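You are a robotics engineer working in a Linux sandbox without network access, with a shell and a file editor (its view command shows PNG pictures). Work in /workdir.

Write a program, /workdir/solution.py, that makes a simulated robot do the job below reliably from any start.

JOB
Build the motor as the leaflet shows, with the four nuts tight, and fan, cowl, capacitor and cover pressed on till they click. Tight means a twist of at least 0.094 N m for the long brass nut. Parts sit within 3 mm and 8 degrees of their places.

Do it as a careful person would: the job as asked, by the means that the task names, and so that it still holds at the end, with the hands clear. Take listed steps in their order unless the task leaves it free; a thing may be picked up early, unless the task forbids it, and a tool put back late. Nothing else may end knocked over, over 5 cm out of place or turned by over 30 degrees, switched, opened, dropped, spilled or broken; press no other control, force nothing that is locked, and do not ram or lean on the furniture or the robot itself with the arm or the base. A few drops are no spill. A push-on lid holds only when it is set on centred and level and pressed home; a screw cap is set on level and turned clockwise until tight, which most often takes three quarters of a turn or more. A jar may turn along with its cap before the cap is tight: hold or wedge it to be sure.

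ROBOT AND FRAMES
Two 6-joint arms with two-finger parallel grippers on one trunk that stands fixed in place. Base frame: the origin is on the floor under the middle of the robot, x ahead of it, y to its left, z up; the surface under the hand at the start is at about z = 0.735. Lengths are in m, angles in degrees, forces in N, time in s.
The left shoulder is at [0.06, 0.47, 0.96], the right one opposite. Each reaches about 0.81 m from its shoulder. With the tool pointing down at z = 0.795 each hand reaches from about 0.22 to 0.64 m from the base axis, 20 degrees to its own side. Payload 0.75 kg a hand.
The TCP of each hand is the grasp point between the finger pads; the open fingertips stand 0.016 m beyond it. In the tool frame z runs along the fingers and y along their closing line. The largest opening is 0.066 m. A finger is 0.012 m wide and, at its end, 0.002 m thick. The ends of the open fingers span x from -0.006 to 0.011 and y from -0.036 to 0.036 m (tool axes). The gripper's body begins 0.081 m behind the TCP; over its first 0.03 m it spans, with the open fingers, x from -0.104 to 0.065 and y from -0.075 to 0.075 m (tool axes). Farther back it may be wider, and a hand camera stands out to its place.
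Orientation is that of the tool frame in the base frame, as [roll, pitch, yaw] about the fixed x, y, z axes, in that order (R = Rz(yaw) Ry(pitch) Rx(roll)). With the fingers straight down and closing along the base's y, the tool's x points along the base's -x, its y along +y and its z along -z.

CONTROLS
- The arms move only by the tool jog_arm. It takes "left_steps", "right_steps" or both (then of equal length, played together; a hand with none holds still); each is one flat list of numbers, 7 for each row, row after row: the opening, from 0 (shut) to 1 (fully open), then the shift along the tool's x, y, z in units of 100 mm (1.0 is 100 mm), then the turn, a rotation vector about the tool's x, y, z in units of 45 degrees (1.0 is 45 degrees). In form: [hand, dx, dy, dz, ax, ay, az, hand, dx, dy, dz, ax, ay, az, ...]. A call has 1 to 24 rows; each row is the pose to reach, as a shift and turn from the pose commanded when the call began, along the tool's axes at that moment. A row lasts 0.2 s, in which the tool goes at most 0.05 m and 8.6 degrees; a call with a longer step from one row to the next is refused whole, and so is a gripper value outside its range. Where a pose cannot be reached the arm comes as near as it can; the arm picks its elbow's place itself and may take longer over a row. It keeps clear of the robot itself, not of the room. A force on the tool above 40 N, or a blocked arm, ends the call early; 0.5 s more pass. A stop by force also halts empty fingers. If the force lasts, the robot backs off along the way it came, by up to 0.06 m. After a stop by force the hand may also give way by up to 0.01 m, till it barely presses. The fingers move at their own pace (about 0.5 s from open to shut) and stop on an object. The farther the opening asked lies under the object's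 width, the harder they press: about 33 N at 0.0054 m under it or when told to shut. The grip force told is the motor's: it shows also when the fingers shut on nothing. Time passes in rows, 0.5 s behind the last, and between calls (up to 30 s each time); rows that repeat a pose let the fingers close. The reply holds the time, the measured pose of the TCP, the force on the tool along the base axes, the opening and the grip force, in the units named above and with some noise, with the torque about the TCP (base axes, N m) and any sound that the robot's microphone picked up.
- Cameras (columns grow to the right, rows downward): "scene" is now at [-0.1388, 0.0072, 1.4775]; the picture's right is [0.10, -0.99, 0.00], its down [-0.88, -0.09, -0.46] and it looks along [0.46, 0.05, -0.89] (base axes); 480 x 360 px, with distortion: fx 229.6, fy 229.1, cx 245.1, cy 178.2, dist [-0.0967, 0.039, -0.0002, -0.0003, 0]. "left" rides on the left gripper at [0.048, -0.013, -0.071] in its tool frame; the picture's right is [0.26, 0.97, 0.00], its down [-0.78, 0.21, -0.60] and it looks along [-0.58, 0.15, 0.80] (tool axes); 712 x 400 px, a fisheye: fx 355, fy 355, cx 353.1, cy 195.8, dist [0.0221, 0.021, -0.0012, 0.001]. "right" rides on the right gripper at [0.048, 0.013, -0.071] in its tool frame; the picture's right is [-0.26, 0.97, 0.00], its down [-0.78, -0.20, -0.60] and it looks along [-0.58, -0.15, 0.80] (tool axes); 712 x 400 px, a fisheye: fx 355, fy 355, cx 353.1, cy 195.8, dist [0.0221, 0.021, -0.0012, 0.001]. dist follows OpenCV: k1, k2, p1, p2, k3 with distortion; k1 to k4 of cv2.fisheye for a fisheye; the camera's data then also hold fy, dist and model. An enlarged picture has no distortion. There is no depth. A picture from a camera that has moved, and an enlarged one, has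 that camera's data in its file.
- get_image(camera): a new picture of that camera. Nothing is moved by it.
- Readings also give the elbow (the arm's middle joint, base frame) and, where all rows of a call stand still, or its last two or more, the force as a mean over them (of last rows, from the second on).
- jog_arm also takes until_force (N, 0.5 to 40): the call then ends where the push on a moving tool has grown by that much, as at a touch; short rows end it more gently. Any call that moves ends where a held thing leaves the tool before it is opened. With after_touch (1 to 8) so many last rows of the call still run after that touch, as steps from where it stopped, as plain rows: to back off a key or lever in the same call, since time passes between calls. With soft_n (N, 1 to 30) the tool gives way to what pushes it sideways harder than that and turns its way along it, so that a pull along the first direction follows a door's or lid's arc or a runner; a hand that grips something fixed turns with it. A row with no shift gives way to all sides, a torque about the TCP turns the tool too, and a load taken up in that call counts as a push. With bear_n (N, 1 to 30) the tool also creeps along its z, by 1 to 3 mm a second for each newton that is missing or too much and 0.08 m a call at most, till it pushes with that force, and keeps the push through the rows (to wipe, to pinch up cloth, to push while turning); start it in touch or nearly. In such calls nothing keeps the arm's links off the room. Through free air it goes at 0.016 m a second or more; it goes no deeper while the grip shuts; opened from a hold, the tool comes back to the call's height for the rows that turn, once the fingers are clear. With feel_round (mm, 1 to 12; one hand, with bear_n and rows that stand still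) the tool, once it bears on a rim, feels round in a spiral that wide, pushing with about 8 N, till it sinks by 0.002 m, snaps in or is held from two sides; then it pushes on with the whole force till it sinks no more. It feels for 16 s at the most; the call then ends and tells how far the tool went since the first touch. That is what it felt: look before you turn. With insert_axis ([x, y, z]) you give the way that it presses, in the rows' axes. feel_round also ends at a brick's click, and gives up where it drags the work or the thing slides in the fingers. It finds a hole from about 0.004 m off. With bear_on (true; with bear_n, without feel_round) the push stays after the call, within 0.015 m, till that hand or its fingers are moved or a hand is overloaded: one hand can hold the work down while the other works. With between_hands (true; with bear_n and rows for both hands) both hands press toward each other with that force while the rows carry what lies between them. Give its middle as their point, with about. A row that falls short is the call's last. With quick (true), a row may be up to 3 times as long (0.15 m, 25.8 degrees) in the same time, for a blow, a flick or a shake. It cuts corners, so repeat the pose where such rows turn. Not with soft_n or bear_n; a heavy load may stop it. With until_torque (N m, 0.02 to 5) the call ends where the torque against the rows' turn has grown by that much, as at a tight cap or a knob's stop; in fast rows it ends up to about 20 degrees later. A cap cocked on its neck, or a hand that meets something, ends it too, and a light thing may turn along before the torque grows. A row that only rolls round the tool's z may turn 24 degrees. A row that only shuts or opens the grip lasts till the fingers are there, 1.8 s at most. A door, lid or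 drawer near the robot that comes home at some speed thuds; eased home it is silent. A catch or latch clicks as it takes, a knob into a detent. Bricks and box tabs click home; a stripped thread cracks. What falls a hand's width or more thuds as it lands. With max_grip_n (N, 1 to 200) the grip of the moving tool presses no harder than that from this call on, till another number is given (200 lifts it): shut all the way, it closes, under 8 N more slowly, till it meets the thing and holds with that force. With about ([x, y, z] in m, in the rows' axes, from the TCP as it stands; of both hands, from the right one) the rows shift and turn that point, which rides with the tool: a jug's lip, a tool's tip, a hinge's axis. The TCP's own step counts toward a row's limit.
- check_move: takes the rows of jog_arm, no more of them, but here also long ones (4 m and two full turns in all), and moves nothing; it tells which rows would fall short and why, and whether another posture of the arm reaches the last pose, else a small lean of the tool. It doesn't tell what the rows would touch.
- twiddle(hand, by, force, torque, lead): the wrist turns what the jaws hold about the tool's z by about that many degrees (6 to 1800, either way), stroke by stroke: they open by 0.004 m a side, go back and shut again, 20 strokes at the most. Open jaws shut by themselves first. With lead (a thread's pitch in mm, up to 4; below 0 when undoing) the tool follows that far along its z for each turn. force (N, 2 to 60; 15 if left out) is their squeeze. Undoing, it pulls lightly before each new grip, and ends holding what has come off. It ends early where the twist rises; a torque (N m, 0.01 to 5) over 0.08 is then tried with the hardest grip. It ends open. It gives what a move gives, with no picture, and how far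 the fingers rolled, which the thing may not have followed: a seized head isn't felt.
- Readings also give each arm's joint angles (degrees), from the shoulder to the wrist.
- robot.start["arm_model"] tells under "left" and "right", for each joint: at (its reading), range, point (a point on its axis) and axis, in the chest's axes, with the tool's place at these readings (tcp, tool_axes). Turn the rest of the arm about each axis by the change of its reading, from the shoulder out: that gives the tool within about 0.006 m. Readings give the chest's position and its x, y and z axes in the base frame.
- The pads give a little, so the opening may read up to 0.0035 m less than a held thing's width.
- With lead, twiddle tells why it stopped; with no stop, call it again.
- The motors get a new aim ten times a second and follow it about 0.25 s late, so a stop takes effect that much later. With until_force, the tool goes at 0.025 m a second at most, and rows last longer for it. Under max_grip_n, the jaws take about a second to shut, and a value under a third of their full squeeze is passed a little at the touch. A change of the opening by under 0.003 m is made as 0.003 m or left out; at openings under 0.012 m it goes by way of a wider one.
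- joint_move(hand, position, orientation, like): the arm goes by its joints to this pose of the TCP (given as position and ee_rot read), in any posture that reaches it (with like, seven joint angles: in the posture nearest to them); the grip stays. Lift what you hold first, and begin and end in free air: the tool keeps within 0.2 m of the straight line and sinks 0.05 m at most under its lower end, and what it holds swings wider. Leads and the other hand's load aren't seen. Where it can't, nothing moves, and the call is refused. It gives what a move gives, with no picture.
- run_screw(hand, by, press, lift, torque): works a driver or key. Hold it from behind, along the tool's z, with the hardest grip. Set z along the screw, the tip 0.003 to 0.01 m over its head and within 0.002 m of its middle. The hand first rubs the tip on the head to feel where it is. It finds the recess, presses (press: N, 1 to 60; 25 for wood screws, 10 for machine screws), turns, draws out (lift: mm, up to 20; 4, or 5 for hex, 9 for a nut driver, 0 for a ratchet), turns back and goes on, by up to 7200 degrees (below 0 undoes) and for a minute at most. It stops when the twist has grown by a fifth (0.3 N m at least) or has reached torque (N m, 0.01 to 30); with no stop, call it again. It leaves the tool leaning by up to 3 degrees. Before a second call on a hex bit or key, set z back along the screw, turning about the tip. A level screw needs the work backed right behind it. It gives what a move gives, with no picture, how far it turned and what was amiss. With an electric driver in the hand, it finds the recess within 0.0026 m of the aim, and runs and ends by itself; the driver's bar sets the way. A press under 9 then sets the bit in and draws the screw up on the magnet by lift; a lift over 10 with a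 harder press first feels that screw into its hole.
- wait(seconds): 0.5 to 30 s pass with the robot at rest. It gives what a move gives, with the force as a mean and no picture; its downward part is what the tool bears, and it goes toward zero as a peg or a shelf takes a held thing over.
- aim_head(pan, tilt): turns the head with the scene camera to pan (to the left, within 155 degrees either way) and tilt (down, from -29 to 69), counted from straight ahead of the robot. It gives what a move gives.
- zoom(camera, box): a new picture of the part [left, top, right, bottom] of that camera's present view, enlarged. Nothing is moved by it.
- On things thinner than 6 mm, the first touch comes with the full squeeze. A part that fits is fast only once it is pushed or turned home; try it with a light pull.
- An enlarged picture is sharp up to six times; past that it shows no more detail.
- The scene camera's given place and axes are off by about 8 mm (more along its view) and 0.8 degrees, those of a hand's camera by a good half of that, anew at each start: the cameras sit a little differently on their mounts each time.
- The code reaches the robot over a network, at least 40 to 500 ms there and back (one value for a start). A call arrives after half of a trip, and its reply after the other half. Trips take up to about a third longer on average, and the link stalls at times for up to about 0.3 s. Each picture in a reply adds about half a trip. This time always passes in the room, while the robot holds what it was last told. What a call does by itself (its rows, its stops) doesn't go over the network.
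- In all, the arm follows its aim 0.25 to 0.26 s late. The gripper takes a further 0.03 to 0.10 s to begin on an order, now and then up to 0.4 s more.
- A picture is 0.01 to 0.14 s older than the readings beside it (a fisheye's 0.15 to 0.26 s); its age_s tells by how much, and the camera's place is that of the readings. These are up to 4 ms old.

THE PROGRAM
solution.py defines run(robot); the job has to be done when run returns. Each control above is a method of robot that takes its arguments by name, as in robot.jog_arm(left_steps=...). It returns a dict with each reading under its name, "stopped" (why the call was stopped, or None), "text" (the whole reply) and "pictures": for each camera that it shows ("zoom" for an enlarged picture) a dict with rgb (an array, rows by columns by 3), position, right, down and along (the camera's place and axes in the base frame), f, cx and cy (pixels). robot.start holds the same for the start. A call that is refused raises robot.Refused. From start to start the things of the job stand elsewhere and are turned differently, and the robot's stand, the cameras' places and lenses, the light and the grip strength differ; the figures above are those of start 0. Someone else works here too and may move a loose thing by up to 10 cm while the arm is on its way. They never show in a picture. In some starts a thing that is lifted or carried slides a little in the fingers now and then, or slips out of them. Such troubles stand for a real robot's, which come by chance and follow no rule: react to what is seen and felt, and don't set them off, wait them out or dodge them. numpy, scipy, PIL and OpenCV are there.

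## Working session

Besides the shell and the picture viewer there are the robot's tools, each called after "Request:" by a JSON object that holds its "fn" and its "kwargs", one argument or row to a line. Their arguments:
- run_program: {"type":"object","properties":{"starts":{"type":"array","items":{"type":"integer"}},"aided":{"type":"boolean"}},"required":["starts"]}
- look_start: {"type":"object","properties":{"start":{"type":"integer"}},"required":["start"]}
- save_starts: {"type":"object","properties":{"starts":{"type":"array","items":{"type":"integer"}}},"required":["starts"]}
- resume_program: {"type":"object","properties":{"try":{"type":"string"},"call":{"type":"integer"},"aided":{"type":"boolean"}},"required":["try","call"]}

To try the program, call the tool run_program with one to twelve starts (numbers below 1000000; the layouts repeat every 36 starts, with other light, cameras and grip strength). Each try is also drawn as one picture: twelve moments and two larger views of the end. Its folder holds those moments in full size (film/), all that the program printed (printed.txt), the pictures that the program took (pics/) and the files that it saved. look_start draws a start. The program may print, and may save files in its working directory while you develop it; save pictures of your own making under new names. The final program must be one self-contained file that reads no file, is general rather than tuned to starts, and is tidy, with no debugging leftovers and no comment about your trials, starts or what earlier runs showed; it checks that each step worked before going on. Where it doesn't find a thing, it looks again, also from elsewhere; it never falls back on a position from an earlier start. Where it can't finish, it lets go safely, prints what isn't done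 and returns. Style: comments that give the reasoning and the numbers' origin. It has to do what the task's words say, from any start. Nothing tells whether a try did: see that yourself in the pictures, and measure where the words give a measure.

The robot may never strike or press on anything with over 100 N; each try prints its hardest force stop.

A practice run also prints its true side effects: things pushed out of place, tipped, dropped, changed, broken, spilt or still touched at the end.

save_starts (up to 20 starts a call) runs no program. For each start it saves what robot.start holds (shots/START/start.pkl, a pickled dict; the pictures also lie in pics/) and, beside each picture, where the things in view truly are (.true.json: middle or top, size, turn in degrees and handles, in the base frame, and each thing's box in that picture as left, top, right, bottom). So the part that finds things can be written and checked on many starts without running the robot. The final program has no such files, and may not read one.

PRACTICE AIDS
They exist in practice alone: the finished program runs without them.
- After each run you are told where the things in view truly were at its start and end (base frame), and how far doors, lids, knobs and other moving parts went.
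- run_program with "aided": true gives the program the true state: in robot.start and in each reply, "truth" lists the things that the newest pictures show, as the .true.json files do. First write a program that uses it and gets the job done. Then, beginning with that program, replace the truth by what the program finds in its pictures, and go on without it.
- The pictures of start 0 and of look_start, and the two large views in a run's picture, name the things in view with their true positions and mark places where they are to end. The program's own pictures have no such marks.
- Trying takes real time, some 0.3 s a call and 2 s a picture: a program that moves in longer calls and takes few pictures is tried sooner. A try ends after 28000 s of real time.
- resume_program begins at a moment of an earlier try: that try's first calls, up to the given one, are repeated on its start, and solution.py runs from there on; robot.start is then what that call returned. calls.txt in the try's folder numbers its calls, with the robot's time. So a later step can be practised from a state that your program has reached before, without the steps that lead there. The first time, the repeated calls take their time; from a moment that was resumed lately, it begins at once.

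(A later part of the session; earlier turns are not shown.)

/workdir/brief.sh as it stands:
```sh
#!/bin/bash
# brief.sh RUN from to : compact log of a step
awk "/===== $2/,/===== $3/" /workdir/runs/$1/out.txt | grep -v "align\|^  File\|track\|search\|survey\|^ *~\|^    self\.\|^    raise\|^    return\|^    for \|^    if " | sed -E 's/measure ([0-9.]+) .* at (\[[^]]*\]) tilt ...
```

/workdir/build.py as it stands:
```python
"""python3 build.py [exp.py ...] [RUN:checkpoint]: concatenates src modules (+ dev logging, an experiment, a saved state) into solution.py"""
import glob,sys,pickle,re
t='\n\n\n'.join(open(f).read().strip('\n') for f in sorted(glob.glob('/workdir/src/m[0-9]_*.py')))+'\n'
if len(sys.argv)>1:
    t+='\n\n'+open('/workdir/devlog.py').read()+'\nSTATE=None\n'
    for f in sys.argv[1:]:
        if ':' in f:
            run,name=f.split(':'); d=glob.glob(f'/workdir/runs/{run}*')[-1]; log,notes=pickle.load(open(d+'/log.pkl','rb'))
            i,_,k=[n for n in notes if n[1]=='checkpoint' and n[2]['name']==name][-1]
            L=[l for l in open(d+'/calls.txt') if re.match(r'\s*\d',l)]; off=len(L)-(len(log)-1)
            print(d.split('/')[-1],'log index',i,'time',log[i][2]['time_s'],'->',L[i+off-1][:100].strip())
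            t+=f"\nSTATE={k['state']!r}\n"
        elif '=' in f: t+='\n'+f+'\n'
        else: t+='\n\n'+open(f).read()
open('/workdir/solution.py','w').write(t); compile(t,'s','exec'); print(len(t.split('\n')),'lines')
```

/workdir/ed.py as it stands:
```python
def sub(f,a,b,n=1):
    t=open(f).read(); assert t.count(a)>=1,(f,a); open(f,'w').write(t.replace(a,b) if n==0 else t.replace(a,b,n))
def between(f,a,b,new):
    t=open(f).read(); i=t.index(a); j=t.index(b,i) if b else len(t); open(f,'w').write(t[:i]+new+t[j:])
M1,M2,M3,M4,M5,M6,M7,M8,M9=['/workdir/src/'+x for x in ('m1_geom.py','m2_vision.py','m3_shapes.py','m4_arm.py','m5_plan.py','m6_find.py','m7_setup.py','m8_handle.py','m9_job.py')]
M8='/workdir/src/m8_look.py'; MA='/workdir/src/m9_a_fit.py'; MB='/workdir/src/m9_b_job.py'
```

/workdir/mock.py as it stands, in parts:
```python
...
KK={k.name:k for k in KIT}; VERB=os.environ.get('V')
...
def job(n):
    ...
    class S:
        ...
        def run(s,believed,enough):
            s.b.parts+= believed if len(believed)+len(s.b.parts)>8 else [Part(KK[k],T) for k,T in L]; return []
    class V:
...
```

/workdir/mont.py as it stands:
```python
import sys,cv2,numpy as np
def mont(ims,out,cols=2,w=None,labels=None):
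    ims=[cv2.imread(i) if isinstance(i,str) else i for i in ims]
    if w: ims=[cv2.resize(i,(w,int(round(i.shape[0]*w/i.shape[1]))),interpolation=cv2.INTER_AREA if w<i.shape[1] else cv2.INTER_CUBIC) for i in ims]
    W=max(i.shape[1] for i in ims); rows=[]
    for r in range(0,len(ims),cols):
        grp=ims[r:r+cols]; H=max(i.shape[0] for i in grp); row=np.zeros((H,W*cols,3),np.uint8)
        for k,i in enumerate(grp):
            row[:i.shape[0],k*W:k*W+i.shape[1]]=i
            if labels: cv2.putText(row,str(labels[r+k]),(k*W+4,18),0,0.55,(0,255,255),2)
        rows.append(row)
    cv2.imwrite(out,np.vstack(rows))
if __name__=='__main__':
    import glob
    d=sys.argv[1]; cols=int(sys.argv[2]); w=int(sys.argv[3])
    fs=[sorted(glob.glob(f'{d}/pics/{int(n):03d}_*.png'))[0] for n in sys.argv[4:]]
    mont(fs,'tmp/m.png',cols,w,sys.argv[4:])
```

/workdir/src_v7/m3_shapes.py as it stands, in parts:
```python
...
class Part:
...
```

```bash
cd /workdir; python3 - <<'E'
from ed import *
sub('mock.py','''            s.b.parts+= believed if len(believed)+len(s.b.parts)>8 else [Part(KK[k],T) for k,T in L]; return []''','''            if not hasattr(s.b,'ever'): s.b.ever=[Part(KK[k],T) for k,T in L]; believed=s.b.ever
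            s.b.parts+=[p for p in believed if p in s.b.ever]; return []''')
E
python3 build.py exp11.py CAP=4000 "NUTS='full'" TRIES=5; cat dev.py | head -60; cat tmp/rpa.txt | tail -8; cat tmp/rpb.txt | tail -5; ls tmp/*states.pkl; ps aux | grep -c "replay.py"
```

```text
2730 lines
import glob,pickle,json,sys,time
from mont import mont
for f in sorted(glob.glob('/workdir/src/m[0-9]_*.py')): exec(compile(open(f).read(),f,'exec'))
np.set_printoptions(precision=2,suppress=True,linewidth=200)
from scipy.optimize import least_squares
def load(d): return pickle.load(open(glob.glob(f'/workdir/runs/{d}/log.pkl')[0],'rb'))
def jr(side,rep):
    m=1 if side=='right' else -1
    return np.radians(np.array(rep[side+'_joint angles'])[[0,1,3,4,5,6]]*[m,1,1,m,1,m])
def tr(side,rep): return pose(rep[side+'_position'],Rotation.from_euler('xyz',rep[side+'_ee_rot'],degrees=True).as_matrix())
def paint(view,items,s=1,gamma=1.0):
    im=cv2.resize(view.rgb[:,:,::-1],None,fx=s,fy=s,interpolation=cv2.INTER_CUBIC)
    if gamma!=1: im=(255*(im/255.)**gamma).astype(np.uint8)
    cols=[(0,255,0),(0,0,255),(255,255,0),(255,0,255),(0,255,255)]
    for k,(shape,T) in enumerate(items):
        for u,v in view.outline(shape,T)[1]: cv2.circle(im,(int(round(((u+.5)*s-.5)*16)),int(round(((v+.5)*s-.5)*16))),14,cols[k%5],-1,cv2.LINE_AA,4)
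    return im
def d6(d): return f"{d[:3]*1000} {np.degrees(d[3:])}"
def bundle(items,make,D,reaches,spread,fixed=(),verbose=True):
    """items: list of dict(view,T,key,arg); poses shared by key; make(D,arg)->Shape. Joint fit of dims and poses."""
    keys=[k for k in D if k not in fixed]; D=dict(D); pk=sorted(set(i['key'] for i in items),key=str); T0={i['key']:i['T'] for i in items}; T=dict(T0)
    for reach in reaches:
        A=[];B=[];W=[];S=[]
        for it in items:
            v=it['view']; X=T[it['key']]; sh=make(D,it.get('arg')); eye=apply(inverse(X),v.camera[:3,3])
            P0,tg=sh.outline(eye); P=apply(X,P0); uv=v.project(P); ok=~sh.hides(P0,eye,0.1*MM)&v.contains(uv)&~v.blocked(P)
            if ok.sum()<6: continue
            P=P[ok]; uv=uv[ok]; al=unit(v.project(P+1e-4*tg[ok]@X[:3,:3].T)-uv); n=np.c_[al[:,1],-al[:,0]]
            sc=v.pixels_per_metre(P.mean(0)); off,st=v.edges_near(uv,n,max(2,reach*sc))
            pull=np.column_stack([((v.project(P+d)-uv)*n).sum(1)/1e-4 for d in 1e-4*np.eye(3)])/sc
            J=np.zeros((len(P),len(keys)+6*len(pk))); j=len(keys)+6*pk.index(it['key']); J[:,j:j+6]=np.c_[pull,np.cross(P-X[:3,3],pull)]
            for j,k in enumerate(keys):
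                J[:,j]=((apply(X,make({**D,k:D[k]+0.01},it.get('arg')).outline(eye)[0])[ok]-P)*pull).sum(1)/0.01/MM
            A.append(J);B.append(off/sc);W.append(np.clip((st-.1)/.4,0,1)*it.get('w',1));S.append(np.full(len(P),max(reach/3,.6/sc)))
        A,B,W,S=map(np.concatenate,(A,B,W,S)); x=np.zeros(A.shape[1])
        K=np.r_[np.full(len(keys),1/(3*MM)**2),np.tile(1/np.square(spread),len(pk))]; x0=np.r_[np.zeros(len(keys)),np.concatenate([difference(T[k],T0[k]) for k in pk])]
        for _ in range(5):
            w=W/(1+((B-A@x)/S)**2)**2/(0.4*MM)**2; H=A.T*w@A+np.diag(K); x=np.linalg.solve(H,A.T@(w*B)-K*x0)
        for j,k in enumerate(keys): D[k]+=x[j]/MM
        for j,k in enumerate(pk): T[k]=nudged(T[k],x[len(keys)+6*j:][:6])
    sd=np.sqrt(np.diag(np.linalg.inv(H)))/MM
    if verbose: print('med res mm',np.median(np.abs(B-A@x)[W>.5])/MM,{k:f'{D[k]:.2f}~{sd[j]:.2f}' for j,k in enumerate(keys)})
    return D,T
class Pic(dict):
    def __missing__(s,k):
        if k=='rgb': return cv2.imread(s['file'])[:,:,::-1].copy()
        raise KeyError(k)
def load2(d):
    d=glob.glob(f'/workdir/runs/{d}')[-1]; log,notes=pickle.load(open(d+'/log.pkl','rb'))
    fs=[f for f in sorted(glob.glob(d+'/pics/*.png'),key=lambda f:int(f.split('/')[-1].split('_')[0]))]
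    n=sum(len(r.get('pictures') or {}) for m,k,r in log[1:]); fs=fs[len(fs)-n:]; i=0
    for m,k,r in log[1:]:
        for c in (r.get('pictures') or {}): r['pictures'][c]=Pic(r['pictures'][c],file=fs[i]); i+=1
    return log,notes
def noted_view(log,note):
    i,tag,k=note; v=View(list(log[i][2]['pictures'].values())[0],k['camera']); v.tool=k.get('tool')
    if 'width' in k: v.blockers=[(hand_solids(k['width']),k['tool'])]
    return v
def state(run,name):
    import base64,zlib,io
020_start23 5 1144 no nut is to be had
  t=2315 no nut is to be had
020_start23 6 1155 no nut is to be had
  t=2340 no nut is to be had
FAILED nuts Trouble('no nut is to be had')
spri 170, bear 408, stat 472, roto 547, bear 621, shie 695, wash 1045, ring 2406, fan 2520, cowl 2651, cove 2762, capa 2951
calls 1477 real 392 cpu 329
020_start28 0 973 the fingers missed the nut
020_start29 9 1501 the nut is not where it was
  t=3237 the nut is not where it was
020_start29 10 1540 no nut is to be seen
  t=3341 no nut is to be seen
020_start29 11 1577 no nut is to be seen
tmp/018_start10_states.pkl
tmp/018_start12_states.pkl
tmp/018_start13_states.pkl
tmp/018_start1_states.pkl
tmp/018_start3_states.pkl
tmp/018_start4_states.pkl
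tmp/018_start6_states.pkl
tmp/018_start7_states.pkl
tmp/019_start40_states.pkl
tmp/019_start42_states.pkl
tmp/020_start20_states.pkl
tmp/020_start21_states.pkl
tmp/020_start23_states.pkl
tmp/020_start28_states.pkl
tmp/020_start29_states.pkl
5
```

```bash
cd /workdir; cat src/m5_plan.py
```

```text
# ---------------------------------------------------------------- room for the hand

FINGERTIP = np.array([3.6, 0, 16]) * MM  # midway between the fingers' ends, in the tool frame
# Joint ranges with a margin; the elbow and the wrist's pitch are kept off their straight, singular positions.
LIMITS = np.array([[-170, -95, 26, -165, 10, -165], [170, 70, 160, 165, 112, 165]]) * DEG


def within_limits(q):
    # With the hand rolled over, its housing meets the forearm some 32 degrees sooner.
    return q is not None and (q >= LIMITS[0]).all() and (q <= LIMITS[1]).all() and q[4] <= LIMITS[1, 4] + 32 * DEG * np.cos(q[5])


def box_points(low, high, spacing):
    axes = [np.linspace(a, b, 2 + int((b - a) / spacing)) for a, b in zip(low, high)]
    grid = np.stack(np.meshgrid(*axes, indexing="ij"), -1).reshape(-1, 3)
    return grid[((grid == low) | (grid == high)).any(1)] * MM


def finger_points():
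    """Points on the finger at +y when shut: a wedge that grows toward the hand."""
    points = []
    for back in np.r_[0:20:2.5, 20:98:4]:
        grown = min(back, 68)
        x0, x1, y0, y1 = min(-3, -1.25 - 0.39 * grown), max(10.5, 8.5 + 0.24 * grown), 0.099 * grown, 2.1 + 0.437 * grown
        xs, ys = np.linspace(x0, x1, 3 + int((x1 - x0) / 4)), np.linspace(y0, y1, 2 + int((y1 - y0) / 4))
        points += [(x, y, 16 - back) for x in xs for y in ys if x in (x0, x1) or y in (y0, y1)]
    return np.array(points) * MM


FINGER_POINTS = finger_points()
# Rail, camera and the housing opposite it, as the robot's description bounds them.
BODY_POINTS = np.vstack([box_points((-28, -75, -111), (28, 75, -81), 6), box_points((28, -23, -105), (65, 23, -68), 6),
                         box_points((-104, -24, -135), (-28, 24, -84), 10), box_points((-35, -35, -230), (35, 35, -111), 18)])


def hand_points(width):
    finger = FINGER_POINTS + [0, width / 2, 0]
    return np.vstack([finger, finger * [1, -1, 1], BODY_POINTS])


def floor_under(points, margin=3 * MM):
    on_tray = (points[..., :2] > np.array(TRAY[0]) * MM - margin) & (points[..., :2] < np.array(TRAY[1]) * MM + margin)
    return np.where(on_tray.all(-1), 0, TABLE)


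class Bench:
    """What stands where."""

    def __init__(self, stand):
        self.parts = []
        self.base = np.eye(4)  # the motor base's pose; it creeps on the tray while it is worked on
        self.ceiling = TABLE  # during a search, anything may stand anywhere up to this height
        # The robot's own platform overhangs the near edge (the robot keeps 15 mm off it); the leaflet stands behind.
        self.fixed = [(BASE, self.base), (FIXTURES, np.eye(4)), (Shape().prism(rectangle(300, 900, 0, (-107, 0)), 770, 848), stand),
                      (Shape().prism(rectangle(50, 500, 0, (50, 0)), -20, 400), pose([0.25, 0, 0], rot_y(12 * DEG)))]

    def solids(self, but=()):
        return [(BASE, self.base)] + [(p.kind.shape, p.pose) for p in self.parts if p not in but]

    def loose(self, kind=None):
        return [p for p in self.parts if not p.fitted and kind in (None, p.kind)]

    def missing(self, kind):
        return KIT[kind] - sum(part.kind is kind for part in self.parts)

    def motor(self, but=()):
        """The base with all that is fitted, as one shape in the bench frame."""
        shape = Shape().add(BASE, self.base)
        for part in self.parts:
            if part.fitted and part not in but:
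                shape.add(part.kind.shape, part.pose)
        return shape

    def shift_motor(self, X):
        self.base[:] = X @ self.base
        for part in self.parts:
            if part.fitted:
                part.pose = X @ part.pose

    def prop_near(self, points, reach):
        """Is there anything within reach of these points that a part could lean on, be it the tray's edge?"""
        return ((floor_under(points, reach) == 0).any() and (floor_under(points, -reach) < 0).any()
                or any(shape.distance(apply(inverse(T), points), 2 * reach).min() < reach for shape, T in self.solids() + self.fixed[1:2]))

    def room(self, points, but=(), floor=True):
        """The least distance from points to anything on the bench; 30 mm stands for any more."""
        gap = min(30 * MM, (points[:, 2] - np.maximum(floor_under(points), self.ceiling)).min() if floor else np.inf)
        low = points[points[:, 2] < 0.2]
        for shape, T in self.fixed:
            gap = min(gap, shape.distance(apply(inverse(T), low), gap).min(initial=gap))
        for part in self.parts:
            if part not in but:
                near = low[np.linalg.norm(low - part.middle, axis=1) < part.kind.size + gap]
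                if len(near):
                    gap = min(gap, part.kind.shape.distance(apply(inverse(part.pose), near), gap).min())
        return gap


# ---------------------------------------------------------------- choosing grasps

def azimuth(arm, point):
    way = point - arm.geometry.shoulder
    return np.arctan2(way[1], way[0])


def rest_joints(side):
    """The hand drawn back to its own side, above everything and out of the head camera's way."""
    return joints_for(side, pose(SHOULDER[side] + [0.28, 0, 0.10], tool_axes(0, 0)))


def lies(T):
    return tilt_of(T) > 60 * DEG


class Grasp:
    """The tool's pose in a part's frame, with the pads' distance when shut on it and when open.

    `twist` turns the part's frame as it rests into its frame as it is held. With `skew`, the hand is turned about the
    vertical from square to a lying part, which it then pinches corner to corner.
    """

    def __init__(self, kind, heading, lean, width, ahead, height, twist=np.eye(4), cost=0.0, skew=0.0):
        R = tool_axes(heading, lean)
        if kind.flat:  # a leaning finger touches with its lower corner, so that little of it reaches below the grip
            self.pad = FINGERTIP + [4.4 * MM * min(1, lean / (25 * DEG)), 0, 0]
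        else:  # square to a round part's axis, the fingertips have to pass its widest place
            self.pad = FINGERTIP - UP * (4 if width < 40 * MM else 1.5) * MM * max(0, 4 * abs(np.sin(lean)) - 3)
        self.tool = pose(rot_z(heading) @ [ahead, 0, height] - R @ self.pad, R)
        if skew:
            self.tool = pose(kind.middle, rot(rot_z(heading) @ [skew, 0, 0])) @ shifted(self.tool, -kind.middle)
        self.heading, self.lean, self.height, self.twist, self.cost = heading, lean, height, twist, cost
        self.style, self.shaky = (lean, width, ahead, height, skew), ahead != 0 or abs(lean) > 61 * DEG and kind.weight > 3
        self.least, self.width = width, width * np.cos(skew) + kind.height * abs(np.sin(skew))
        self.wide = min(Arm.JAWS, self.width + 12 * MM)
        self.loose = min(Arm.JAWS, self.width + 5 * MM)


class Tamp(Grasp):
    """The fingertips, `width` apart, on a part's top. When they lean, they touch it with their lowest corners."""

    def __init__(self, kind, lean, width):
        super().__init__(kind, 0, lean, width, 0, kind.height)
        self.pad = FINGERTIP + [6.5 * MM * min(1, lean / (8 * DEG)), 0, 0]
        self.tool[:3, 3] = kind.height * UP - self.tool[:3, :3] @ self.pad
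        self.loose = width


def grasps(kind, T, makeshift, stays_lying):
    """The grasps that come at a part at T from above: the usual ones, or else makeshifts for a part in a bad place."""
    holds, heights, twists, skews = kind.holds, [kind.grip], [np.eye(4)], [0]
    leans = np.arange(0, 61 if tilt_of(T) < 5 * DEG else 91, 2.5 if makeshift else 5)
    if lies(T):
        leans = np.arange(-150, 151, 5 if makeshift else 10)
        if kind is not ROTOR:  # held near its middle, it does not swing
            heights = [0.65 * kind.height, 0.5 * kind.height][:1 + makeshift]
        if kind is NUT:  # it lies on a flat, so it is taken across the corners; and either end may be the top
            holds, twists = [(30, 14.9, 0)], [np.eye(4), pose([0, 0, kind.height], rot_x(np.pi))]
            if makeshift and stays_lying:  # close to the tray's edge, the jaws have to shut along that
                leans, heights, skews = np.arange(50, 131, 10), np.linspace(0.25, 0.75, 5) * kind.height, np.arange(-75, 91, 15) * DEG
    elif kind is NUT and T[2, 3] < TABLE / 2 and makeshift:  # on the table it may stand close to the tray's edge
        heights = [15 * MM]
    elif T[2, 3] < 4 * MM:  # off its holder, a thin ring cannot be reached under
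        heights = [max(kind.grip, 0.4 * MM)]
    if makeshift and not lies(T):
        if kind in (COVER, NUT):  # the jaws square it up as they shut
            twists = [pose(R=rot_z(angle * DEG)) for angle in (range(-20, 21, 10) if kind is COVER else range(-25, 31, 5))]
        elif not kind.fold or kind is SHIELD:  # friction holds it by a chord on the near side, up to 10 degrees off
            holds = [(None, width * np.cos(angle), -width / 2 * np.sin(angle)) for _, width, _ in holds for angle in np.array([0, 5, 10]) * DEG]
    for (heading, width, ahead), lean, twist in itertools.product(holds, leans * DEG, twists):
        for turn in (np.arange(0, 360, 7.5 if heading is None else 360 / kind.fold) + (heading or 0)) * DEG:
            up = T[2, :3] @ twist[:3, :3] @ tool_axes(turn, lean)
            if up[2] < -0.45 and abs(up[1]) < (0.15 if lies(T) else 0.45):
                cost = (max(np.arccos(min(-up[2], 1)), 0 if lies(T) else lean) / (30 * DEG)) ** 2
                cost += makeshift * (1 + (3 * abs(yaw_of(twist)) if twist[2, 2] > 0 else 0) + (30 * -ahead / width if heading is None else 0))
                for height, skew in itertools.product(heights, skews):
                    yield Grasp(kind, turn, lean, width * MM, ahead * MM, height, twist, cost + abs(np.sin(2 * skew)), skew)


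def backed(T, by):
    return shifted(T, -by * T[:3, 2])


def strain(arm, poses):
    """How awkward the postures for these tool poses are; infinite if one cannot be reached."""
    worst = 0.0
    for T in poses:
        q = arm.geometry.joints(T)
        if not within_limits(q) or np.linalg.norm((T[:3, 3] - arm.geometry.shoulder)[:2]) < 0.16:  # or it would meet its own arm
            return np.inf
        # The hand follows its command badly near the shoulder's stop, with a nearly straight elbow or wrist, and
        # with a much rolled forearm.
        _, shoulder, elbow, roll, pitch, spin = q / DEG
        worst = max(worst, max(0, shoulder - 67) / 2 + max(0, 52 - elbow) / 11 + max(0, 34 - elbow) / 6
                    + max(0, 30 - pitch) / 12 + (roll / 70) ** 2 + (spin / 160) ** 2)
    return worst


def can_lift(arm, q, weight, margin=0.2):
    """The shoulder's motor is at its limit when gravity pulls the joint 2.5 degrees from its command."""
    return q is not None and (not weight or arm.sag(q, weight)[1] < (2.5 - margin) * DEG)


def crowding(gap, enough, least):
    return np.inf if gap < least else 6 * max(0, 1 - gap / enough) ** 2


LOOK_FROM = 45 * MM  # how far the open hand stands back from a part to look at it


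def approach(bench, arm, part, T, grasp):
    """The cost of getting the open hand round a part to T, and whether it has to come straight down for that."""
    hand = hand_points(grasp.wide)
    at_grasp = apply(T, hand)
    # The finger's points lie 2 mm outside its true corners, so they may seem to touch the floor.
    if ((at_grasp[:, 2] - floor_under(at_grasp)).min() < (-2 if part.kind.flat else 0.5 - 2.5 * np.sin(tilt_of(T))) * MM
            or part.kind.shape.distance(apply(grasp.tool, hand)).min() < 1.5 * MM):
        return np.inf, False

    def cramp(poses):
        return max(crowding(bench.room(apply(X, hand), [part], floor=False), 10 * MM, 2.5 * MM) + strain(arm, [X]) for X in poses)

    there = cramp([T, shifted(T, 15 * MM * UP)])
    if there == np.inf:
        return there, False
    return min((max(there, cramp([backed(T, LOOK_FROM / 2), backed(T, LOOK_FROM)])), False),
               (max(there, cramp([shifted(T, 30 * MM * UP)])) + 2.5, True))


def way_out(bench, arm, part, T, grasp):
    """The shortest level shift after which a part taken with the tool at T can be raised, or None.

    A heavy part far out has to be drawn nearer first, and one beside the robot's platform away from it.
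    """
    points = np.vstack([hand_points(grasp.width)[::2], apply(inverse(grasp.tool), part.kind.hull)])

    def clear(shifts):
        return all(bench.room(apply(shifted(T, shift), points), [part], floor=False) > 2 * MM for shift in shifts)

    weight = part.kind.weight
    for margin, far in itertools.product((0.2, 0.05) if weight else [0], np.arange(0, 201, 20) * MM):
        for turn in np.array([180, 160, 200, 135, 225, 90, 270, 45, 315, 0] if far else [0]) * DEG:
            shift = rot_z(azimuth(arm, T[:3, 3]) + turn) @ [far, 0, 0]
            q = arm.geometry.joints(shifted(T, shift + 25 * MM * UP))
            if (within_limits(q) and can_lift(arm, q, weight, margin)
                    and clear(shift * gone / far + (3 if weight else 15) * MM * UP for gone in np.arange(20 * MM, far + MM, 10 * MM))
                    and clear(shift + height * MM * UP for height in (40, 70, 100))):
                return shift
    return None


def place_crowding(bench, part, grasp, poses, rise):
    hand = hand_points(grasp.loose)
    gap = 30 * MM
    # The fingertips may end just above what the part sits on, so the test begins a little higher.
    for T, height in itertools.product(poses, np.linspace(3.5 * MM, rise, 2 + int(rise / (20 * MM)))):
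        gap = min(gap, bench.room(apply(shifted(T, height * UP), hand), [part]))
        if gap < 1 * MM:
            break
    return crowding(gap, 5 * MM, 1 * MM)


class Goal:
    """A place for a part on `site`, with the heights (mm) of its foot: clear of everything, first able to touch,
    where it is let go, and home.

    `within`: how well it has to be aimed. `caught`: once below this it cannot go astray. `slack`: how far above home
    it may stay. `fold`: the symmetry of the fit, as for a Kind. `tamps`: the openings with which fingertips can press
    on the part. `clicks`: it is a push fit. `onto`: the goal of a part that it goes over, and that may lean.
    `gently`: it is eased in by sight, not by feel.
    """

    def __init__(self, site, kind, at, clear, entry, release, home, within=0.9, caught=None, slack=1.2, fold=0, tamps=(),
                 clicks=False, onto=None, gently=False):
        self.site, self.kind, self.at, self.fold = site, kind, np.array(at) * MM, fold
        self.clear, self.entry, self.release, self.home = clear * MM, entry * MM, release * MM, home * MM
        self.within, self.caught, self.slack = within * MM, (caught or max(entry - 2.5, release + 2)) * MM, slack * MM
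        self.tamps, self.clicks, self.onto, self.gently = tamps, clicks, onto, gently
        self.part, self.plan, self.stuck = None, None, False  # the part that has been let go here, and how
        self.lying = False

    def pose(self, z, R=np.eye(3)):
        return self.site @ set_down(self.kind, R, self.at, z)

    def attitudes(self, grasp):
< truncated lines 285-326 >
...R."""

    def __init__(self, cost, part=None, goal=None, arm=None, grasp=None, R=None, from_above=False, drag=None):
        self.cost, self.part, self.goal, self.arm, self.grasp, self.R = cost, part, goal, arm, grasp, R
        self.from_above, self.drag = from_above, drag
        self.turned, self.trim = 0, 0.0  # at a nut: how many rows of a stroke are done, and the height added to the command

    def __bool__(self):
        return bool(self.cost < np.inf)

    @property
    def pick(self):
        """The tool's pose as it takes the part."""
        return self.part.pose @ self.grasp.twist @ self.grasp.tool

    def tool(self, z, turn=0.0):
        """The tool's pose with the part at the height z, turned clockwise by `turn`."""
        return self.goal.pose(z, rot_z(-turn) @ self.R) @ self.grasp.tool


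def cheapest(plans):
    return min(plans, key=lambda plan: plan.cost, default=Plan(np.inf))


def plan_placing(bench, arm, part, grasp, goal, heights=None, sweep=0.0):
    """The best way to have a part at a goal, given how it is held: at these heights, and turned by up to `sweep`."""
    options, heights = [], heights or [goal.release]
    for cost, R in goal.attitudes(grasp):
        there = [goal.pose(z, rot_z(-turn) @ R) @ grasp.tool for turn in sorted({0, sweep / 2, sweep}) for z in heights]
        above = goal.pose(goal.clear, R) @ grasp.tool
        cost += 2 * strain(arm, there + [above])
        if cost < np.inf:
            options.append((cost + 3 * (not can_lift(arm, arm.geometry.joints(above), part.kind.weight, 0.05)), R, there))
    best = Plan(np.inf)
    for cost, R, there in sorted(options, key=lambda option: option[0]):
        if cost >= best.cost:
            break
        cost += place_crowding(bench, part, grasp, there, goal.clear - heights[0])
        if cost < best.cost:
            best = cheapest([best, Plan(cost + goal.prospect(R), part, goal, arm, grasp, R)])
    return best


def plan_touch(bench, arms, goal, grasp_at, heights, sweep=0.0):
    """The best way to get at the part that has been left at a goal; `grasp_at` gives the grasp for a lean."""
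    best = Plan(np.inf)
    for lean, arm in itertools.product(np.arange(0, 61, 5) * DEG, arms):
        cost = (lean / (30 * DEG)) ** 2
        if cost < best.cost:
            plan = plan_placing(bench, arm, goal.part, grasp_at(lean), goal, heights, sweep)
            plan.cost += cost
            best = cheapest([best, plan])
    return best


def plan_move(bench, arms, part, start, goal, makeshift=False):
    """The best way to take a part from the pose `start` to a goal in one go."""
    options, placings, best = [], {}, Plan(np.inf)
    for grasp in grasps(part.kind, start, makeshift, goal.lying):
        T = start @ grasp.twist @ grasp.tool
        options += [(grasp.cost + strain(arm, [T]), arm, grasp, T) for arm in arms]
    for least, arm, grasp, T in sorted(options, key=lambda option: option[0]):
        # Grasps that differ only by a turn which the goal allows are set down alike.
        key = (arm, grasp.style, round(grasp.heading / DEG, 1) % (360 / goal.fold) if goal.fold else 0)
        if least + (placings[key].cost if key in placings else 0) >= best.cost:
            continue
        cost, from_above = approach(bench, arm, part, T, grasp)
        if cost + grasp.cost >= best.cost:
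            continue
        if key not in placings:
            placings[key] = plan_placing(bench, arm, part, grasp, goal)
        placing = placings[key]
        # A hold by a chord, or on a much tilted part, is good for a short way only.
        cost += grasp.cost + placing.cost + 8 * (not isinstance(goal, Spot) and grasp.shaky)
        drag = way_out(bench, arm, part, T, grasp) if cost < best.cost else None
        if drag is not None:
            R = placing.R @ rot_z(placing.grasp.heading - grasp.heading)
            best = cheapest([best, Plan(cost + np.linalg.norm(drag) / (60 * MM), part, goal, arm, grasp, R, from_above, drag)])
    return best


def room_on_tray(bench, part, lying):
    """A grid of places on the tray, and the gap that would stay round a part at each."""
    grid = np.array([(x, y, 15) for x in range(-140, 121, 20) for y in range(-380, 381, 20)]) * MM
    room = np.min([shape.distance(apply(inverse(T), grid * [1, 1, level]), 0.2)
                   for shape, T in bench.solids([part]) + bench.fixed[1:3] for level in (0.1, 1)], axis=0)
    room = np.minimum(room, np.minimum(grid[:, :2] - np.array(TRAY[0]) * MM, np.array(TRAY[1]) * MM - grid[:, :2]).min(1) + 10 * MM)
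    return grid, room - (part.kind.size if lying else part.kind.radius)


def free_spots(bench, part, arms, lying):
    """Places on the tray with room for a part and a leaning hand: the best near each arm, and the best for both."""
    grid, room = room_on_tray(bench, part, lying)
    # A hand that points down is at ease about 0.42 m from its shoulder, and at its end 0.2 m farther.
    beyond = [np.linalg.norm((grid - arm.geometry.shoulder)[:, :2], axis=1) - 0.42 for arm in arms]
    unease = [(far / 0.1) ** 2 + 30 * (far > 0.2) for far in beyond]
    tight = np.where(room > 12 * MM, (np.maximum(0, 70 * MM - room) / (20 * MM)) ** 2, np.inf)
    picks = {np.argmin(tight + cost) for cost in unease + [np.max(unease, axis=0)]}
    return [grid[k, :2] for k in picks if tight[k] < np.inf]


def plan_putting_down(bench, arm, grasp):
    """The nearest free place where an arm can set its load down just as it hangs."""
    part = arm.load
    grid, room = room_on_tray(bench, part, lies(part.pose))
    for at in grid[np.argsort(np.linalg.norm(grid - part.middle, axis=1) + 20 * np.maximum(0, 20 * MM - room))]:
        R = rot_z(azimuth(arm, at) - azimuth(arm, part.middle)) @ part.pose[:3, :3]
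        plan = Plan(0, part, Spot(part.kind, at[:2], lies(part.pose), None), arm, grasp, R)
        if strain(arm, [plan.tool(0), plan.tool(25 * MM)]) < np.inf and place_crowding(bench, part, grasp, [plan.tool(0)], 25 * MM) < np.inf:
            return plan
    raise Trouble(f"there is no place to set the {part.kind.name} down")


def plan_via_spot(bench, arms, part, goal, plan_to):
    """The best of the plans that `plan_to` gives for free spots, counting what then remains to reach the goal."""
    def onward(T):
        return 3 + (plan_move(bench, arms, part, T, goal).cost if goal else 0)

    def standing(at):
        return Spot(part.kind, at, False, onward)

    def lying(at):
        def outlook(T):
            cost = onward(T)
            return cost if cost < np.inf or not stands else 3 + plan_move(bench, arms, part, T, standing(at)).cost
        return Spot(part.kind, at, True, outlook)

    stands = part.kind is not ROTOR  # the rotor cannot stand on its tip
    best = cheapest(plan_to(standing(at)) for at in free_spots(bench, part, arms, False) if stands)
    for at in free_spots(bench, part, arms, True) if part.kind.lies else ():
        best = best or plan_to(lying(at))
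    return best


def plan_part(bench, arms, part, goal, good_enough):
    """The first move that brings a part to a goal: straight there if that is easy, else by way of a free spot."""
    best = Plan(np.inf)
    for makeshift in (False, True):
        def plan_to(target):
            return plan_move(bench, arms, part, part.pose, target, makeshift)

        if goal and best.cost > good_enough:
            best = cheapest([best, plan_to(goal)])
        if best.cost > good_enough:
            staged = plan_via_spot(bench, arms, part, goal, plan_to)
            best = staged if staged.cost < best.cost - 1 else best
        good_enough = 18
    return best


def plan_job(bench, arms, parts, goal, good_enough):
    """The first move toward getting one of the parts to a goal, be it to clear a neighbour out of the way."""
    best = cheapest(plan_move(bench, arms, part, part.pose, goal) for part in parts)
    for part in parts:
        if best.cost > good_enough:
            best = cheapest([best, plan_part(bench, arms, part, goal, good_enough)])
    for part, other in itertools.product(parts, bench.loose()):
        if not best and other is not part and np.linalg.norm(other.middle - part.middle) < 0.15:
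            bench.parts.remove(other)
            helps = plan_part(bench, arms, part, goal, 30)
            bench.parts.append(other)
            if helps:
                best = plan_part(bench, arms, other, None, 12)
    return best


# ---------------------------------------------------------------- ways through the air

def drawn_in(arm, T):
    """Joint angles for T, or for the nearest pose toward the shoulder to which the arm can lift its load."""
    toward = rot_z(azimuth(arm, T[:3, 3])) @ [1, 0, 0]
    for back in np.arange(0, 200, 10) * MM:
        q = arm.geometry.joints(shifted(T, -back * toward))
        if can_lift(arm, q, arm.load.kind.weight if arm.load else 0) and q[2] > LIMITS[0, 2]:
            return q
    return None


OPEN_HAND = hand_points(Arm.JAWS)[::12]


def arm_balls(arm, q=None):
    """An arm's hand and forearm as balls: a middle and a radius each."""
    q = arm.q if q is None else q
    tool = arm.geometry.tool(q)
    forearm = apply(tool, [0, 0, -WRIST_TO_TCP]) - np.linspace(0, FOREARM, 12)[:, None] * (rot_z(q[0]) @ rot_y(q[1] + q[2]) @ UP)
    return np.vstack([np.c_[apply(tool, OPEN_HAND), np.zeros(len(OPEN_HAND))], np.c_[forearm, np.full(12, 30 * MM)]])


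def apart(A, B):
    return (cdist(A[:, :3], B[:, :3]) - A[:, 3:] - B[:, 3]).min()


def passes(arm, start, end, balls):
    """Does an arm keep well clear of these balls as it swings from one set of joint angles to another?"""
    return all(apart(arm_balls(arm, q), balls) > 45 * MM for q in np.linspace(start, end, 13)[1:])


def route(bench, arm, goal, points, other):
    """Joint angles to swing through, so that `points` (tool frame) get to `goal` well clear of the bench and the `other` arm."""
    start, tool, balls = arm.q, arm.geometry.tool, arm_balls(other)

    def room_at(q):
        return min(bench.room(apply(tool(q), points), [arm.load]), apart(arm_balls(arm, q), balls) - 20 * MM)

    ends, ends_room = [apply(tool(q), points) for q in (start, goal)], [room_at(start), room_at(goal)]

    def spare(a, b):
        moved = np.linalg.norm(apply(tool(a), points) - apply(tool(b), points), axis=1).max()
        least = np.inf
        for q in np.linspace(a, b, 3 + int(moved / (12 * MM)))[1:-1]:
            P = apply(tool(q), points)
            # In a fast swing the hand strays by 15 mm; near the ends it is slow, and may be as near as the ends are.
            needed = min(15 * MM, *(room - 1 * MM + 0.15 * np.linalg.norm(P - end, axis=1).max() for room, end in zip(ends_room, ends)))
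            least = min(least, room_at(q) - needed)
            if least < -10 * MM:
                break
        return least

    def raised(q, by):
        return drawn_in(arm, shifted(tool(q), by * UP))

    def swung_up(q, by):  # a stretched arm rises only by its shoulder
        reach = np.linalg.norm((tool(q)[:3, 3] - arm.geometry.shoulder)[:2])
        return q - [0, by / reach, 0, 0, 0, 0] if can_lift(arm, q, arm.load.kind.weight if arm.load else 0, 0.05) else None

    def ways():
        lows, heights = [P[:, 2].min() for P in ends], np.array([60, 110, 160, 200, 260, 320]) * MM
        yield []
        for height, rises in itertools.product(heights, itertools.product((raised, swung_up), repeat=2)):
            yield [rise(q, height - low) for rise, q, low in zip(rises, (start, goal), lows) if height > low + 10 * MM]
        chance = np.random.default_rng(0)
        for height in np.tile(heights[3:], 14):  # out of a tight corner by some step aside, and then up
            steps = [arm.geometry.joints(shifted(tool(q), chance.uniform([-0.06, -0.06, 0], [0.03, 0.06, 0.06]))) for q in (start, goal)]
            steps = [step if within_limits(step) else q for step, q in zip(steps, (start, goal))]
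            yield [steps[0], *(swung_up(q, max(0, height - low)) for q, low in zip(steps, lows)), steps[1]]

    best = (-np.inf, None)
    for vias in ways():
        path, room = [start] + [q for q in vias if q is not None] + [goal], np.inf
        for a, b in zip(path, path[1:]):
            room = min(room, spare(a, b)) if room > best[0] else room
        if room >= 0:
            return path[1:]
        best = max(best, (room, path[1:]), key=lambda option: option[0])
    if best[0] < -6 * MM:
        raise Trouble(f"no clear way for the {arm.side} hand")
    return best[1]


# ---------------------------------------------------------------- places to look from

def hidden_share(bench, part, eye, blockers=()):
    """How much of a part's outline other things hide from an eye."""
    local = apply(inverse(part.pose), eye)
    P = part.kind.shape.outline(local)[0]
    P = apply(part.pose, P[~part.kind.shape.hides(P, local, 0.1 * MM)])
    return np.any([shape.hides(apply(inverse(T), P), apply(inverse(T), eye), -0.5 * MM)
                   for shape, T in [*bench.solids([part]), *blockers]], axis=0).mean()


def viewpoint(bench, arm, part, blockers=(), keep_off=None, beside=None):
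    """Joint angles from which the hand camera sees a part well, or None.

    `keep_off`: balls to stay away from, also on the way from rest. `beside`: another eye, from whose line of sight this one is to differ.
    """
    middle, options, hand = part.middle, [], hand_points(arm.JAWS)[::2]
    toward = azimuth(arm, middle)
    for turn, steep, far in itertools.product(np.arange(-75, 76, 15) * DEG, np.arange(20, 71, 10) * DEG, (0.15, 0.19, 0.24, 0.31)):
        sight = rot_z(toward + turn) @ [np.sin(steep), 0, -np.cos(steep)]
        eye = middle - sight * (far + part.kind.size)
        postures = []
        for off_axis in np.array([18, 30, 42]) * DEG:  # the camera sees between the fingers from 5 to 60 degrees
            R = tool_axes(toward + turn, steep - off_axis)
            T = pose(eye - R @ arm.eye[:3, 3], R)
            postures.append((strain(arm, [T]), off_axis, T))
        cost, _, T = min(postures, key=lambda posture: posture[:2])
        if cost < np.inf:
            cost = 0.4 * cost + 8 * far + np.abs(arm.geometry.joints(T) - arm.q).max() / 4
            if not part.kind.height:  # a patch of the bench shows best from above
                cost += (steep / (35 * DEG)) ** 2
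            if beside is not None:
                cost += 4 * (sight @ unit(middle - beside)) ** 2
            options.append((cost, T, eye))
    best = (np.inf, None)
    for cost, T, eye in sorted(options, key=lambda option: option[0]):
        if cost >= best[0]:
            break
        cost += 6 * hidden_share(bench, part, eye, blockers)
        if cost < best[0] and bench.room(apply(T, hand)) > 20 * MM:
            q = arm.geometry.joints(T)
            if keep_off is None or apart(arm_balls(arm, q), keep_off) > 55 * MM and passes(arm, rest_joints(arm.side), q, keep_off):
                best = (cost, q)
    return best[1]
```

```bash
cd /workdir; cat tmp/t11.py; echo; cat tmp/t13.py; grep -n "def restored" -A14 dev.py; tail -4 tmp/rpa.txt; ./brief.sh 020_start28 nuts ring 170 | grep -v stroke | tail -40
```

```text
from dev import *
from collections import Counter
m,S,log,notes=restored('020_start23',4)
for nut in m.bench.loose(NUT):
    print(nut.middle/MM,'axis',nut.pose[:3,2],'stand',S['stand'][:3,3]/MM,[(p.kind.name,(p.middle/MM).round()) for p in m.bench.loose() if np.linalg.norm(p.middle-nut.middle)<0.13],[a.geometry.shoulder/MM for a in m.arms])
    R=[]
    for g in grasps(NUT,nut.pose,True,True):
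        T=nut.pose@g.twist@g.tool
        hand=hand_points(g.wide); at=apply(T,hand)
        fl=(at[:,2]-floor_under(at)).min()
        if fl<-3*MM: continue
        own=NUT.shape.distance(apply(g.tool,hand)).min(); room=m.bench.room(at,[nut],floor=False)
        R.append((room,f"{round(g.lean/DEG)} skew {g.style[4]/DEG:.0f} h {g.height/MM:.1f} floor {fl/MM:.1f} own {own/MM:.1f} room {room/MM:.1f} strain {[round(float(strain(a,[T])),1) for a in m.arms]} z {T[:3,2]} x {T[:3,0]}"))
    for r in sorted(R,reverse=True)[:40]: print(r[1])
    print(len(R))

from dev import *
src=open('devlog.py').read(); exec(src[src.index('def describe'):])
for run,k in (('020_start20',4),('020_start21',4),('020_start23',4)):
    m,S,log,notes=restored(run,k)
    goal=leaflet(m.bench.base)[7][1][3]
    print(run,[(p.middle/MM).round() for p in m.bench.loose(NUT)])
    t=time.process_time(); pl=plan_job(m.bench,m.arms,m.bench.loose(NUT),goal,8); print(describe(pl) if pl else None,np.degrees(pl.grasp.style[4]) if pl else '',pl.pick[:3,2] if pl else '','%.1f s'%(time.process_time()-t))
65:def restored(run,k):
66-    """A Mechanic in the state that replay.py froze."""
67-    S=pickle.load(open(f'/workdir/tmp/{run}_states.pkl','rb'))[k]; log,notes=load2(run); KK={k.name:k for k in KIT}
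68-    class Rb:
69-        start=log[0][2]
70-        def note(s,*a,**k): pass
71-    m=object.__new__(Mechanic); m.link=Link(Rb()); m.arms=[Arm(m.link,s) for s in ('left','right')]
72-    m.link.readings=[r for _,_,r in log[:S['i']+1] if 'left_position' in r][-1]
73-    m.bench=Bench(S['stand']); m.bench.base[:]=S['base']
74-    for n,T,f in S['parts']: p=Part(KK[n],T); p.fitted=f; m.bench.parts.append(p)
75-    for a,s in zip(m.arms,S['arms']):
76-        a.geometry=Geometry(a.side,s['stand']); a.geometry._set(s['numbers']); a.eye,a.given_eye,a.aim,a.opening,a.held=s['eye'],s['given_eye'],s['aim'],s['opening'],s['held']
77-        if s['load'] is not None:
78-            a.load=m.bench.parts[s['load']]; g=object.__new__(Grasp); g.__dict__.update(s['grasp']); a.plan=Plan(0,a.load,None,a,g)
79-    m.eyes=[]; m.sought=[]; m.doubted=set(); m.looked_from={}
FAILED nuts Trouble('no nut is to be had')
spri 170, bear 408, stat 472, roto 547, bear 621, shie 695, wash 1045, ring 2406, fan 2520, cowl 2651, cove 2762, capa 2951
calls 1477 real 392 cpu 329
020_start28 0 973 the fingers missed the nut
plan t=1210 nut right lean 0 head 37 cost 0.0|L [(0.86)] [-0.2 0.3 -0.1] at [ -47.9 -141.9 -0.2] tilt 0.3
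plan t=1221 nut right lean 0 head 37 cost 0.0|G [ 0.1 0.4 -0.1] w 12.2 force 32.7|m 0.8 [ -47.1 -142.6 28.5] 1.3
carry nut right lean 0 head 37 cost 0.0|m 0.8 [-30.4 -25.9 159.6] 0.7|m 0.8 [-27.8 -27.8 133.8] 0.1|sink [-28.7 -28.1 127.7] s-0.1 F-3.0 -2.1 0.9|m 0.8 [-28.5 -28.1 127.0] 0.7
plan t=1667 nut right lean 0 head 45 cost 0.0|L [(0.78)] [-0.0 -0.0 -0.0] at [ -72.7 -106.1 -0.1] tilt 1.1
plan t=1677 nut right lean 0 head 45 cost 0.0|G [ 0.3 -0.0 -0.6 ] w 12.1 force 33.0|m 0.8 [ -70.7 -106.0 28.8] 1.1
carry nut right lean 0 head 45 cost 0.0|m 0.8 [-30.0 29.1 161.1] 0.7|m 0.8 [-28.1 27.3 132.8] 1.1|sink [-28.6 27.8 127.4] s0.3 F0.7 1.3 0.6|m 0.8 [-27.9 28.2 126.9] 0.2
plan t=2037 nut right lean 30 head 37 cost 1.3|L [(0.95)] [-0.8 0.2 -0.1] at [137.6 -19.0 -0.2] tilt 0.4
plan t=2049 nut right lean 30 head 37 cost 2.6|G [-1.3 -1.2 -1.3] w 0.0 force 25.4
t=2060 the fingers missed the nut|L [(0.93)] [-1.0 0.3 0.0] at [110.0 73.7 -0.0] tilt 0.4
t=2112 no nut is to be had|L [(0.9)] [-0.0 -0.5 -0.0] at [110.0 73.1 -0.0] tilt 0.3
t=2192 no nut is to be had|L [(0.93)] [0.2 0.2 0.2 ] at [110.2 73.3 0.1] tilt 0.4
t=2269 no nut is to be had|L [(0.98)] [-0.0 -0.0 0.0] at [110.2 73.3 0.1] tilt 0.4
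plan t=2393 slinger ring left lean 15 head -60 cost 3.8 -> spot [-120. 100.] lying False tilt 0|L [(0.88)] [ 0.0 -0.1 -0.0] at [ 85.0 279.8 5.9] tilt 0.2
plan t=2409 slinger ring left lean 15 head -60 cost 3.7 -> spot [-120. 100.] lying False tilt 0|G [-2.1 0.7 -1.0] w 19.0 force 9.6|m 0.8 [ 85.0 281.3 32.8] 1.9
carry slinger ring left lean 15 head -60 cost 3.2 -> spot [-120. 100.] lying False tilt 0|m 0.8 [-123.2 98.8 23.8] 0.3|sink [-120.1 100.9 -0.0] s1.0 F-2.5 4.5 3.1|sink [-119.1 98.9 -0.0] s2.5 F-3.3 6.1 4.7|sink [-118.4 97.3 -0.3] s4.7 F-3.2 4.0 5.3
plan t=2455 slinger ring right lean 5 head 37 cost 0.2|L [(0.94)] [ 1.4 -3.1 -0.0] at [-118.5 96.8 -0.0] tilt 0.1
plan t=2469 slinger ring right lean 5 head 37 cost 0.2|G [-2.3 -0.7 -1.1 ] w 19.1 force 9.8|m 0.8 [-117.4 96.4 29.7] 2.1
carry slinger ring right lean 5 head 45 cost 0.0|m 0.8 [ 1.0 -2.1 173.1] 0.8|m 0.8 [ 0.0 0.3 146.8] 1.6|sink [ 0.2 0.7 140.4] s-0.4 F1.1 1.3 0.9|sink [ 0.1 0.6 134.5] s0.1 F-0.6 0.2 2.1|sink [ 0.1 0.8 128.1] s-0.4 F0.7 0.5 1.8|sink [ 0.3 0.9 127.2] s1.1 F1.9 0.6 8.0|m 0.8 [ -0.2 0.6 127.4] 0.2|===== fan t=2520 call 1095
plan t=2520 fan right lean 5 head 37 cost 0.0|L [(0.74)] [-1.2 1.0 0.1] at [ 106.3 -368.4 0.2] tilt 0.5
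plan t=2535 fan right lean 5 head 37 cost 0.0|G [-0.3 0.3 -0.3] w 48.6 force 20.2|m 0.6 [ 108.9 -366.8 25.9] 1.4
carry fan right lean 5 head 37 cost 0.0|m 0.5 [ -0.7 1.9 175.2] 0.8|m 0.5 [ -0.7 1.9 175.2] 0.9|m 0.6 [ 0.4 0.5 145.9] 0.4|sink [ 1.0 0.7 141.0] s1.1 F-0.1 0.4 2.8|sink [ 1.2 1.5 140.7 ] s3.2 F1.6 0.8 7.9|m 0.6 [ -0.2 0.6 134.1 ] 0.1
touch t=2577 fan right lean 5 head 37 cost 0.0|sink [ 0.3 0.8 135.4] s3.2 F2.3 1.1 8.9|press 6 [0.0 0.7 2.2] [1.4, 0.4, 11.2]|press 12 [-0.6 0.0 1.9] [0.8, -0.3, 16.3]|! jog_arm {'heard': 'snap'}|press 18 [-0.6 0.0 1.0] [3.0, 2.5, 21.7]|===== cowl t=2604 call 1139
plan t=2604 cowl right lean 5 head 37 cost 0.0|L [(0.88)] [-0.8 0.8 -0.2] at [ 34.0 -242.8 -0.5] tilt 0.2
plan t=2616 cowl right lean 5 head 37 cost 0.0|G [-0.4 0.4 0.2] w 58.7 force 19.3|m 0.9 [ 35.2 -240.2 27.7] 0.5
carry cowl right lean 5 head 37 cost 0.0|! jog_arm {'stopped in row 5 (right hand)': 'the held thing left the tool; the commanded pose is now the measured one'}
t=2631 the cowl has slipped out of the fingers
plan t=2639 cowl right lean 5 head 37 cost 0.0|L [(0.87)] [-3.2 1.9 -0.2] at [ 43.5 -256.6 -0.2] tilt 0.3
plan t=2648 cowl right lean 5 head 37 cost 0.0|G [-2.2 0.3 -1.1] w 59.2 force 19.3|m 0.9 [ 47.1 -255.0 28.3] 0.4
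carry cowl right lean 5 head 37 cost 0.0|m 0.7 [ -0.9 2.4 175.8 ] 0.5|m 0.8 [ 0.3 -0.6 149.6] 0.3|sink [ 0.7 -0.5 143.7] s0.1 F-0.1 -0.4 0.7|sink [ 0.5 -0.9 137.7] s0.0 F1.2 0.4 1.2|sink [ 0.5 -0.9 131.7] s0.0 F0.8 0.8 1.0|sink [ 0.3 -0.9 126.1] s0.4 F0.7 0.5 1.5|sink [ 0.5 -0.2 120.4] s-0.0 F-0.7 -0.3 2.8|m 0.8 [ 0.3 -0.2 120.8] 0.1
touch t=2698 cowl right lean 5 head 37 cost 0.1|sink [ 0.9 -0.0 121.1] s2.1 F0.4 0.5 8.9|sink [ 1.2 0.2 120.9] s2.8 F-0.7 -0.9 12.0|sink [ 1.5 0.4 120.9] s5.6 F-0.8 -0.3 13.6|press 6 [ 0.6 -0.1 1.4] [-1.9, -1.1, 7.3]|press 12 [ 0.5 -0.3 1.2] [0.5, -0.5, 14.8]|! jog_arm {'heard': 'snap'}|press 18 [ 0.2 -0.2 0.0] [0.7, 0.5, 19.6]|===== cover t=2729 call 1214|L [(0.96)] [ 2.0 -1.3 -3.2] at [-183.7 -321.6 -6.6] tilt 26.4
plan t=2743 cover right lean 60 head -45 cost 16.6 above -> spot [-120. 100.] lying False tilt 15|G [ 0.3 -0.8 0.2 ] w 37.4 force 19.7|m 0.9 [-178.9 -319.8 25.2] 32.1
carry cover right lean 60 head -45 cost 6.7 -> spot [-120. 100.] lying False tilt 15|m 0.9 [-121.6 97.7 25.8] 15.4|sink [-121.1 102.2 4.7] s0.6 F-1.1 -3.8 1.6|sink [-121.0 101.9 2.1] s-0.6 F-1.6 -3.7 0.8
plan t=2805 cover right lean 15 head 90 cost 0.8|L [(0.98)] [-3.9 5.8 -0.4] at [-123.9 105.8 -0.4] tilt 0.1
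plan t=2813 cover right lean 15 head 90 cost 0.8|G [-0.9 -0.3 -1.0] w 49.1 force 18.7|m 0.8 [-123.7 106.3 28.1] 0.2
carry cover right lean 15 head 90 cost 0.5|m 0.8 [ -1.7 -71. 60.4] 2.8|m 0.7 [ -0.7 -72.7 35.5] 0.3|m 0.8 [ -0.5 -72.1 36.6] 0.4|sink [ -1.0 -72.1 30.8] s0.2 F-0.4 -1.0 1.5|sink [ -0.8 -72.5 29.1] s0.3 F1.2 0.0 1.1|m 0.9 [ -0.3 -72.0 28.8] 0.2
touch t=2872 cover right lean 10 head 90 cost 0.5|sink [ 0.2 -72.1 28.5] s2.1 F0.7 -0.5 5.0|sink [ 0.5 -71.9 28.4] s2.4 F-1.4 -1.2 8.7|sink [ 0.8 -71.9 28.3] s4.7 F-4.4 -2.4 11.6|press 6 [ 0.5 -0.1 0.7] [-0.9, -0.8, 8.8]|press 12 [ 0.4 -0.2 0.6] [-0.6, -0.1, 13.2]|! jog_arm {'heard': 'snap'}|press 18 [ 0.4 -0.4 -0.4] [0.6, 0.2, 18.1]|===== capacitor t=2899 call 1298
plan t=2899 capacitor right lean 35 head -30 cost 3.8|L [(0.89)] [-0.3 0.2 -0.1] at [ -72.0 -298.4 -0.2] tilt 0.2
plan t=2912 capacitor right lean 35 head -30 cost 3.8|G [0.1 0.7 0.2] w 23.8 force 19.6|m 0.9 [ -70.8 -297.3 29.5] 0.3
carry capacitor right lean 35 head -30 cost 1.5|m 0.8 [-1.8 73.6 55.6] 0.5|m 0.8 [-0.2 72.3 30.5] 0.2|sink [-0.1 72.5 25.4] s0.9 F0.3 0.1 1.5|sink [-0.2 72.1 20.9] s1.5 F-1.6 -0.5 3.7|sink [-0.0 72.1 19.8] s4.9 F-3.2 -1.8 7.3|m 0.7 [ 0.4 72.1 54.4] 0.2|m 0.8 [-0.5 72.2 30.0] 0.5|sink [-0.3 71.7 25.1] s1.1 F-2.3 -1.1 2.8|sink [-0.0 72.2 20.7] s1.6 F-1.4 -2.7 3.4|sink [ 0.0 72.0 14.0] s-0.7 F-1.3 -3.1 2.1|sink [ 0.0 72.2 13.2] s1.2 F-3.3 -3.0 5.2|m 0.7 [ 0.0 72.0 13.5] 0.4
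touch t=2988 capacitor right lean 15 head -7 cost 1.0|sink [ 1.4 72.2 13.3] s1.8 F2.5 0.8 4.2|sink [ 2.3 72.8 12.9] s5.6 F-1.0 0.3 8.6|press 6 [1.8 0.5 4.7] [0.1, 1.9, 11.2]|press 12 [-0.3 -0.7 0.9] [-2.0, -0.2, 12.2]|press 18 [-0.3 -1.1 0.8] [4.0, 5.1, 19.2]|! jog_arm {'heard': 'snap'}|press 24 [-0.1 -1.7 0.7] [3.3, 3.9, 26.4]|spri 213, bear 287, stat 357, roto 466, bear 534, shie 676, wash 937, ring 2520, fan 2604, cowl 2729, cove 2899, capa 3022|calls 1368 real 7036 cpu 600|
```

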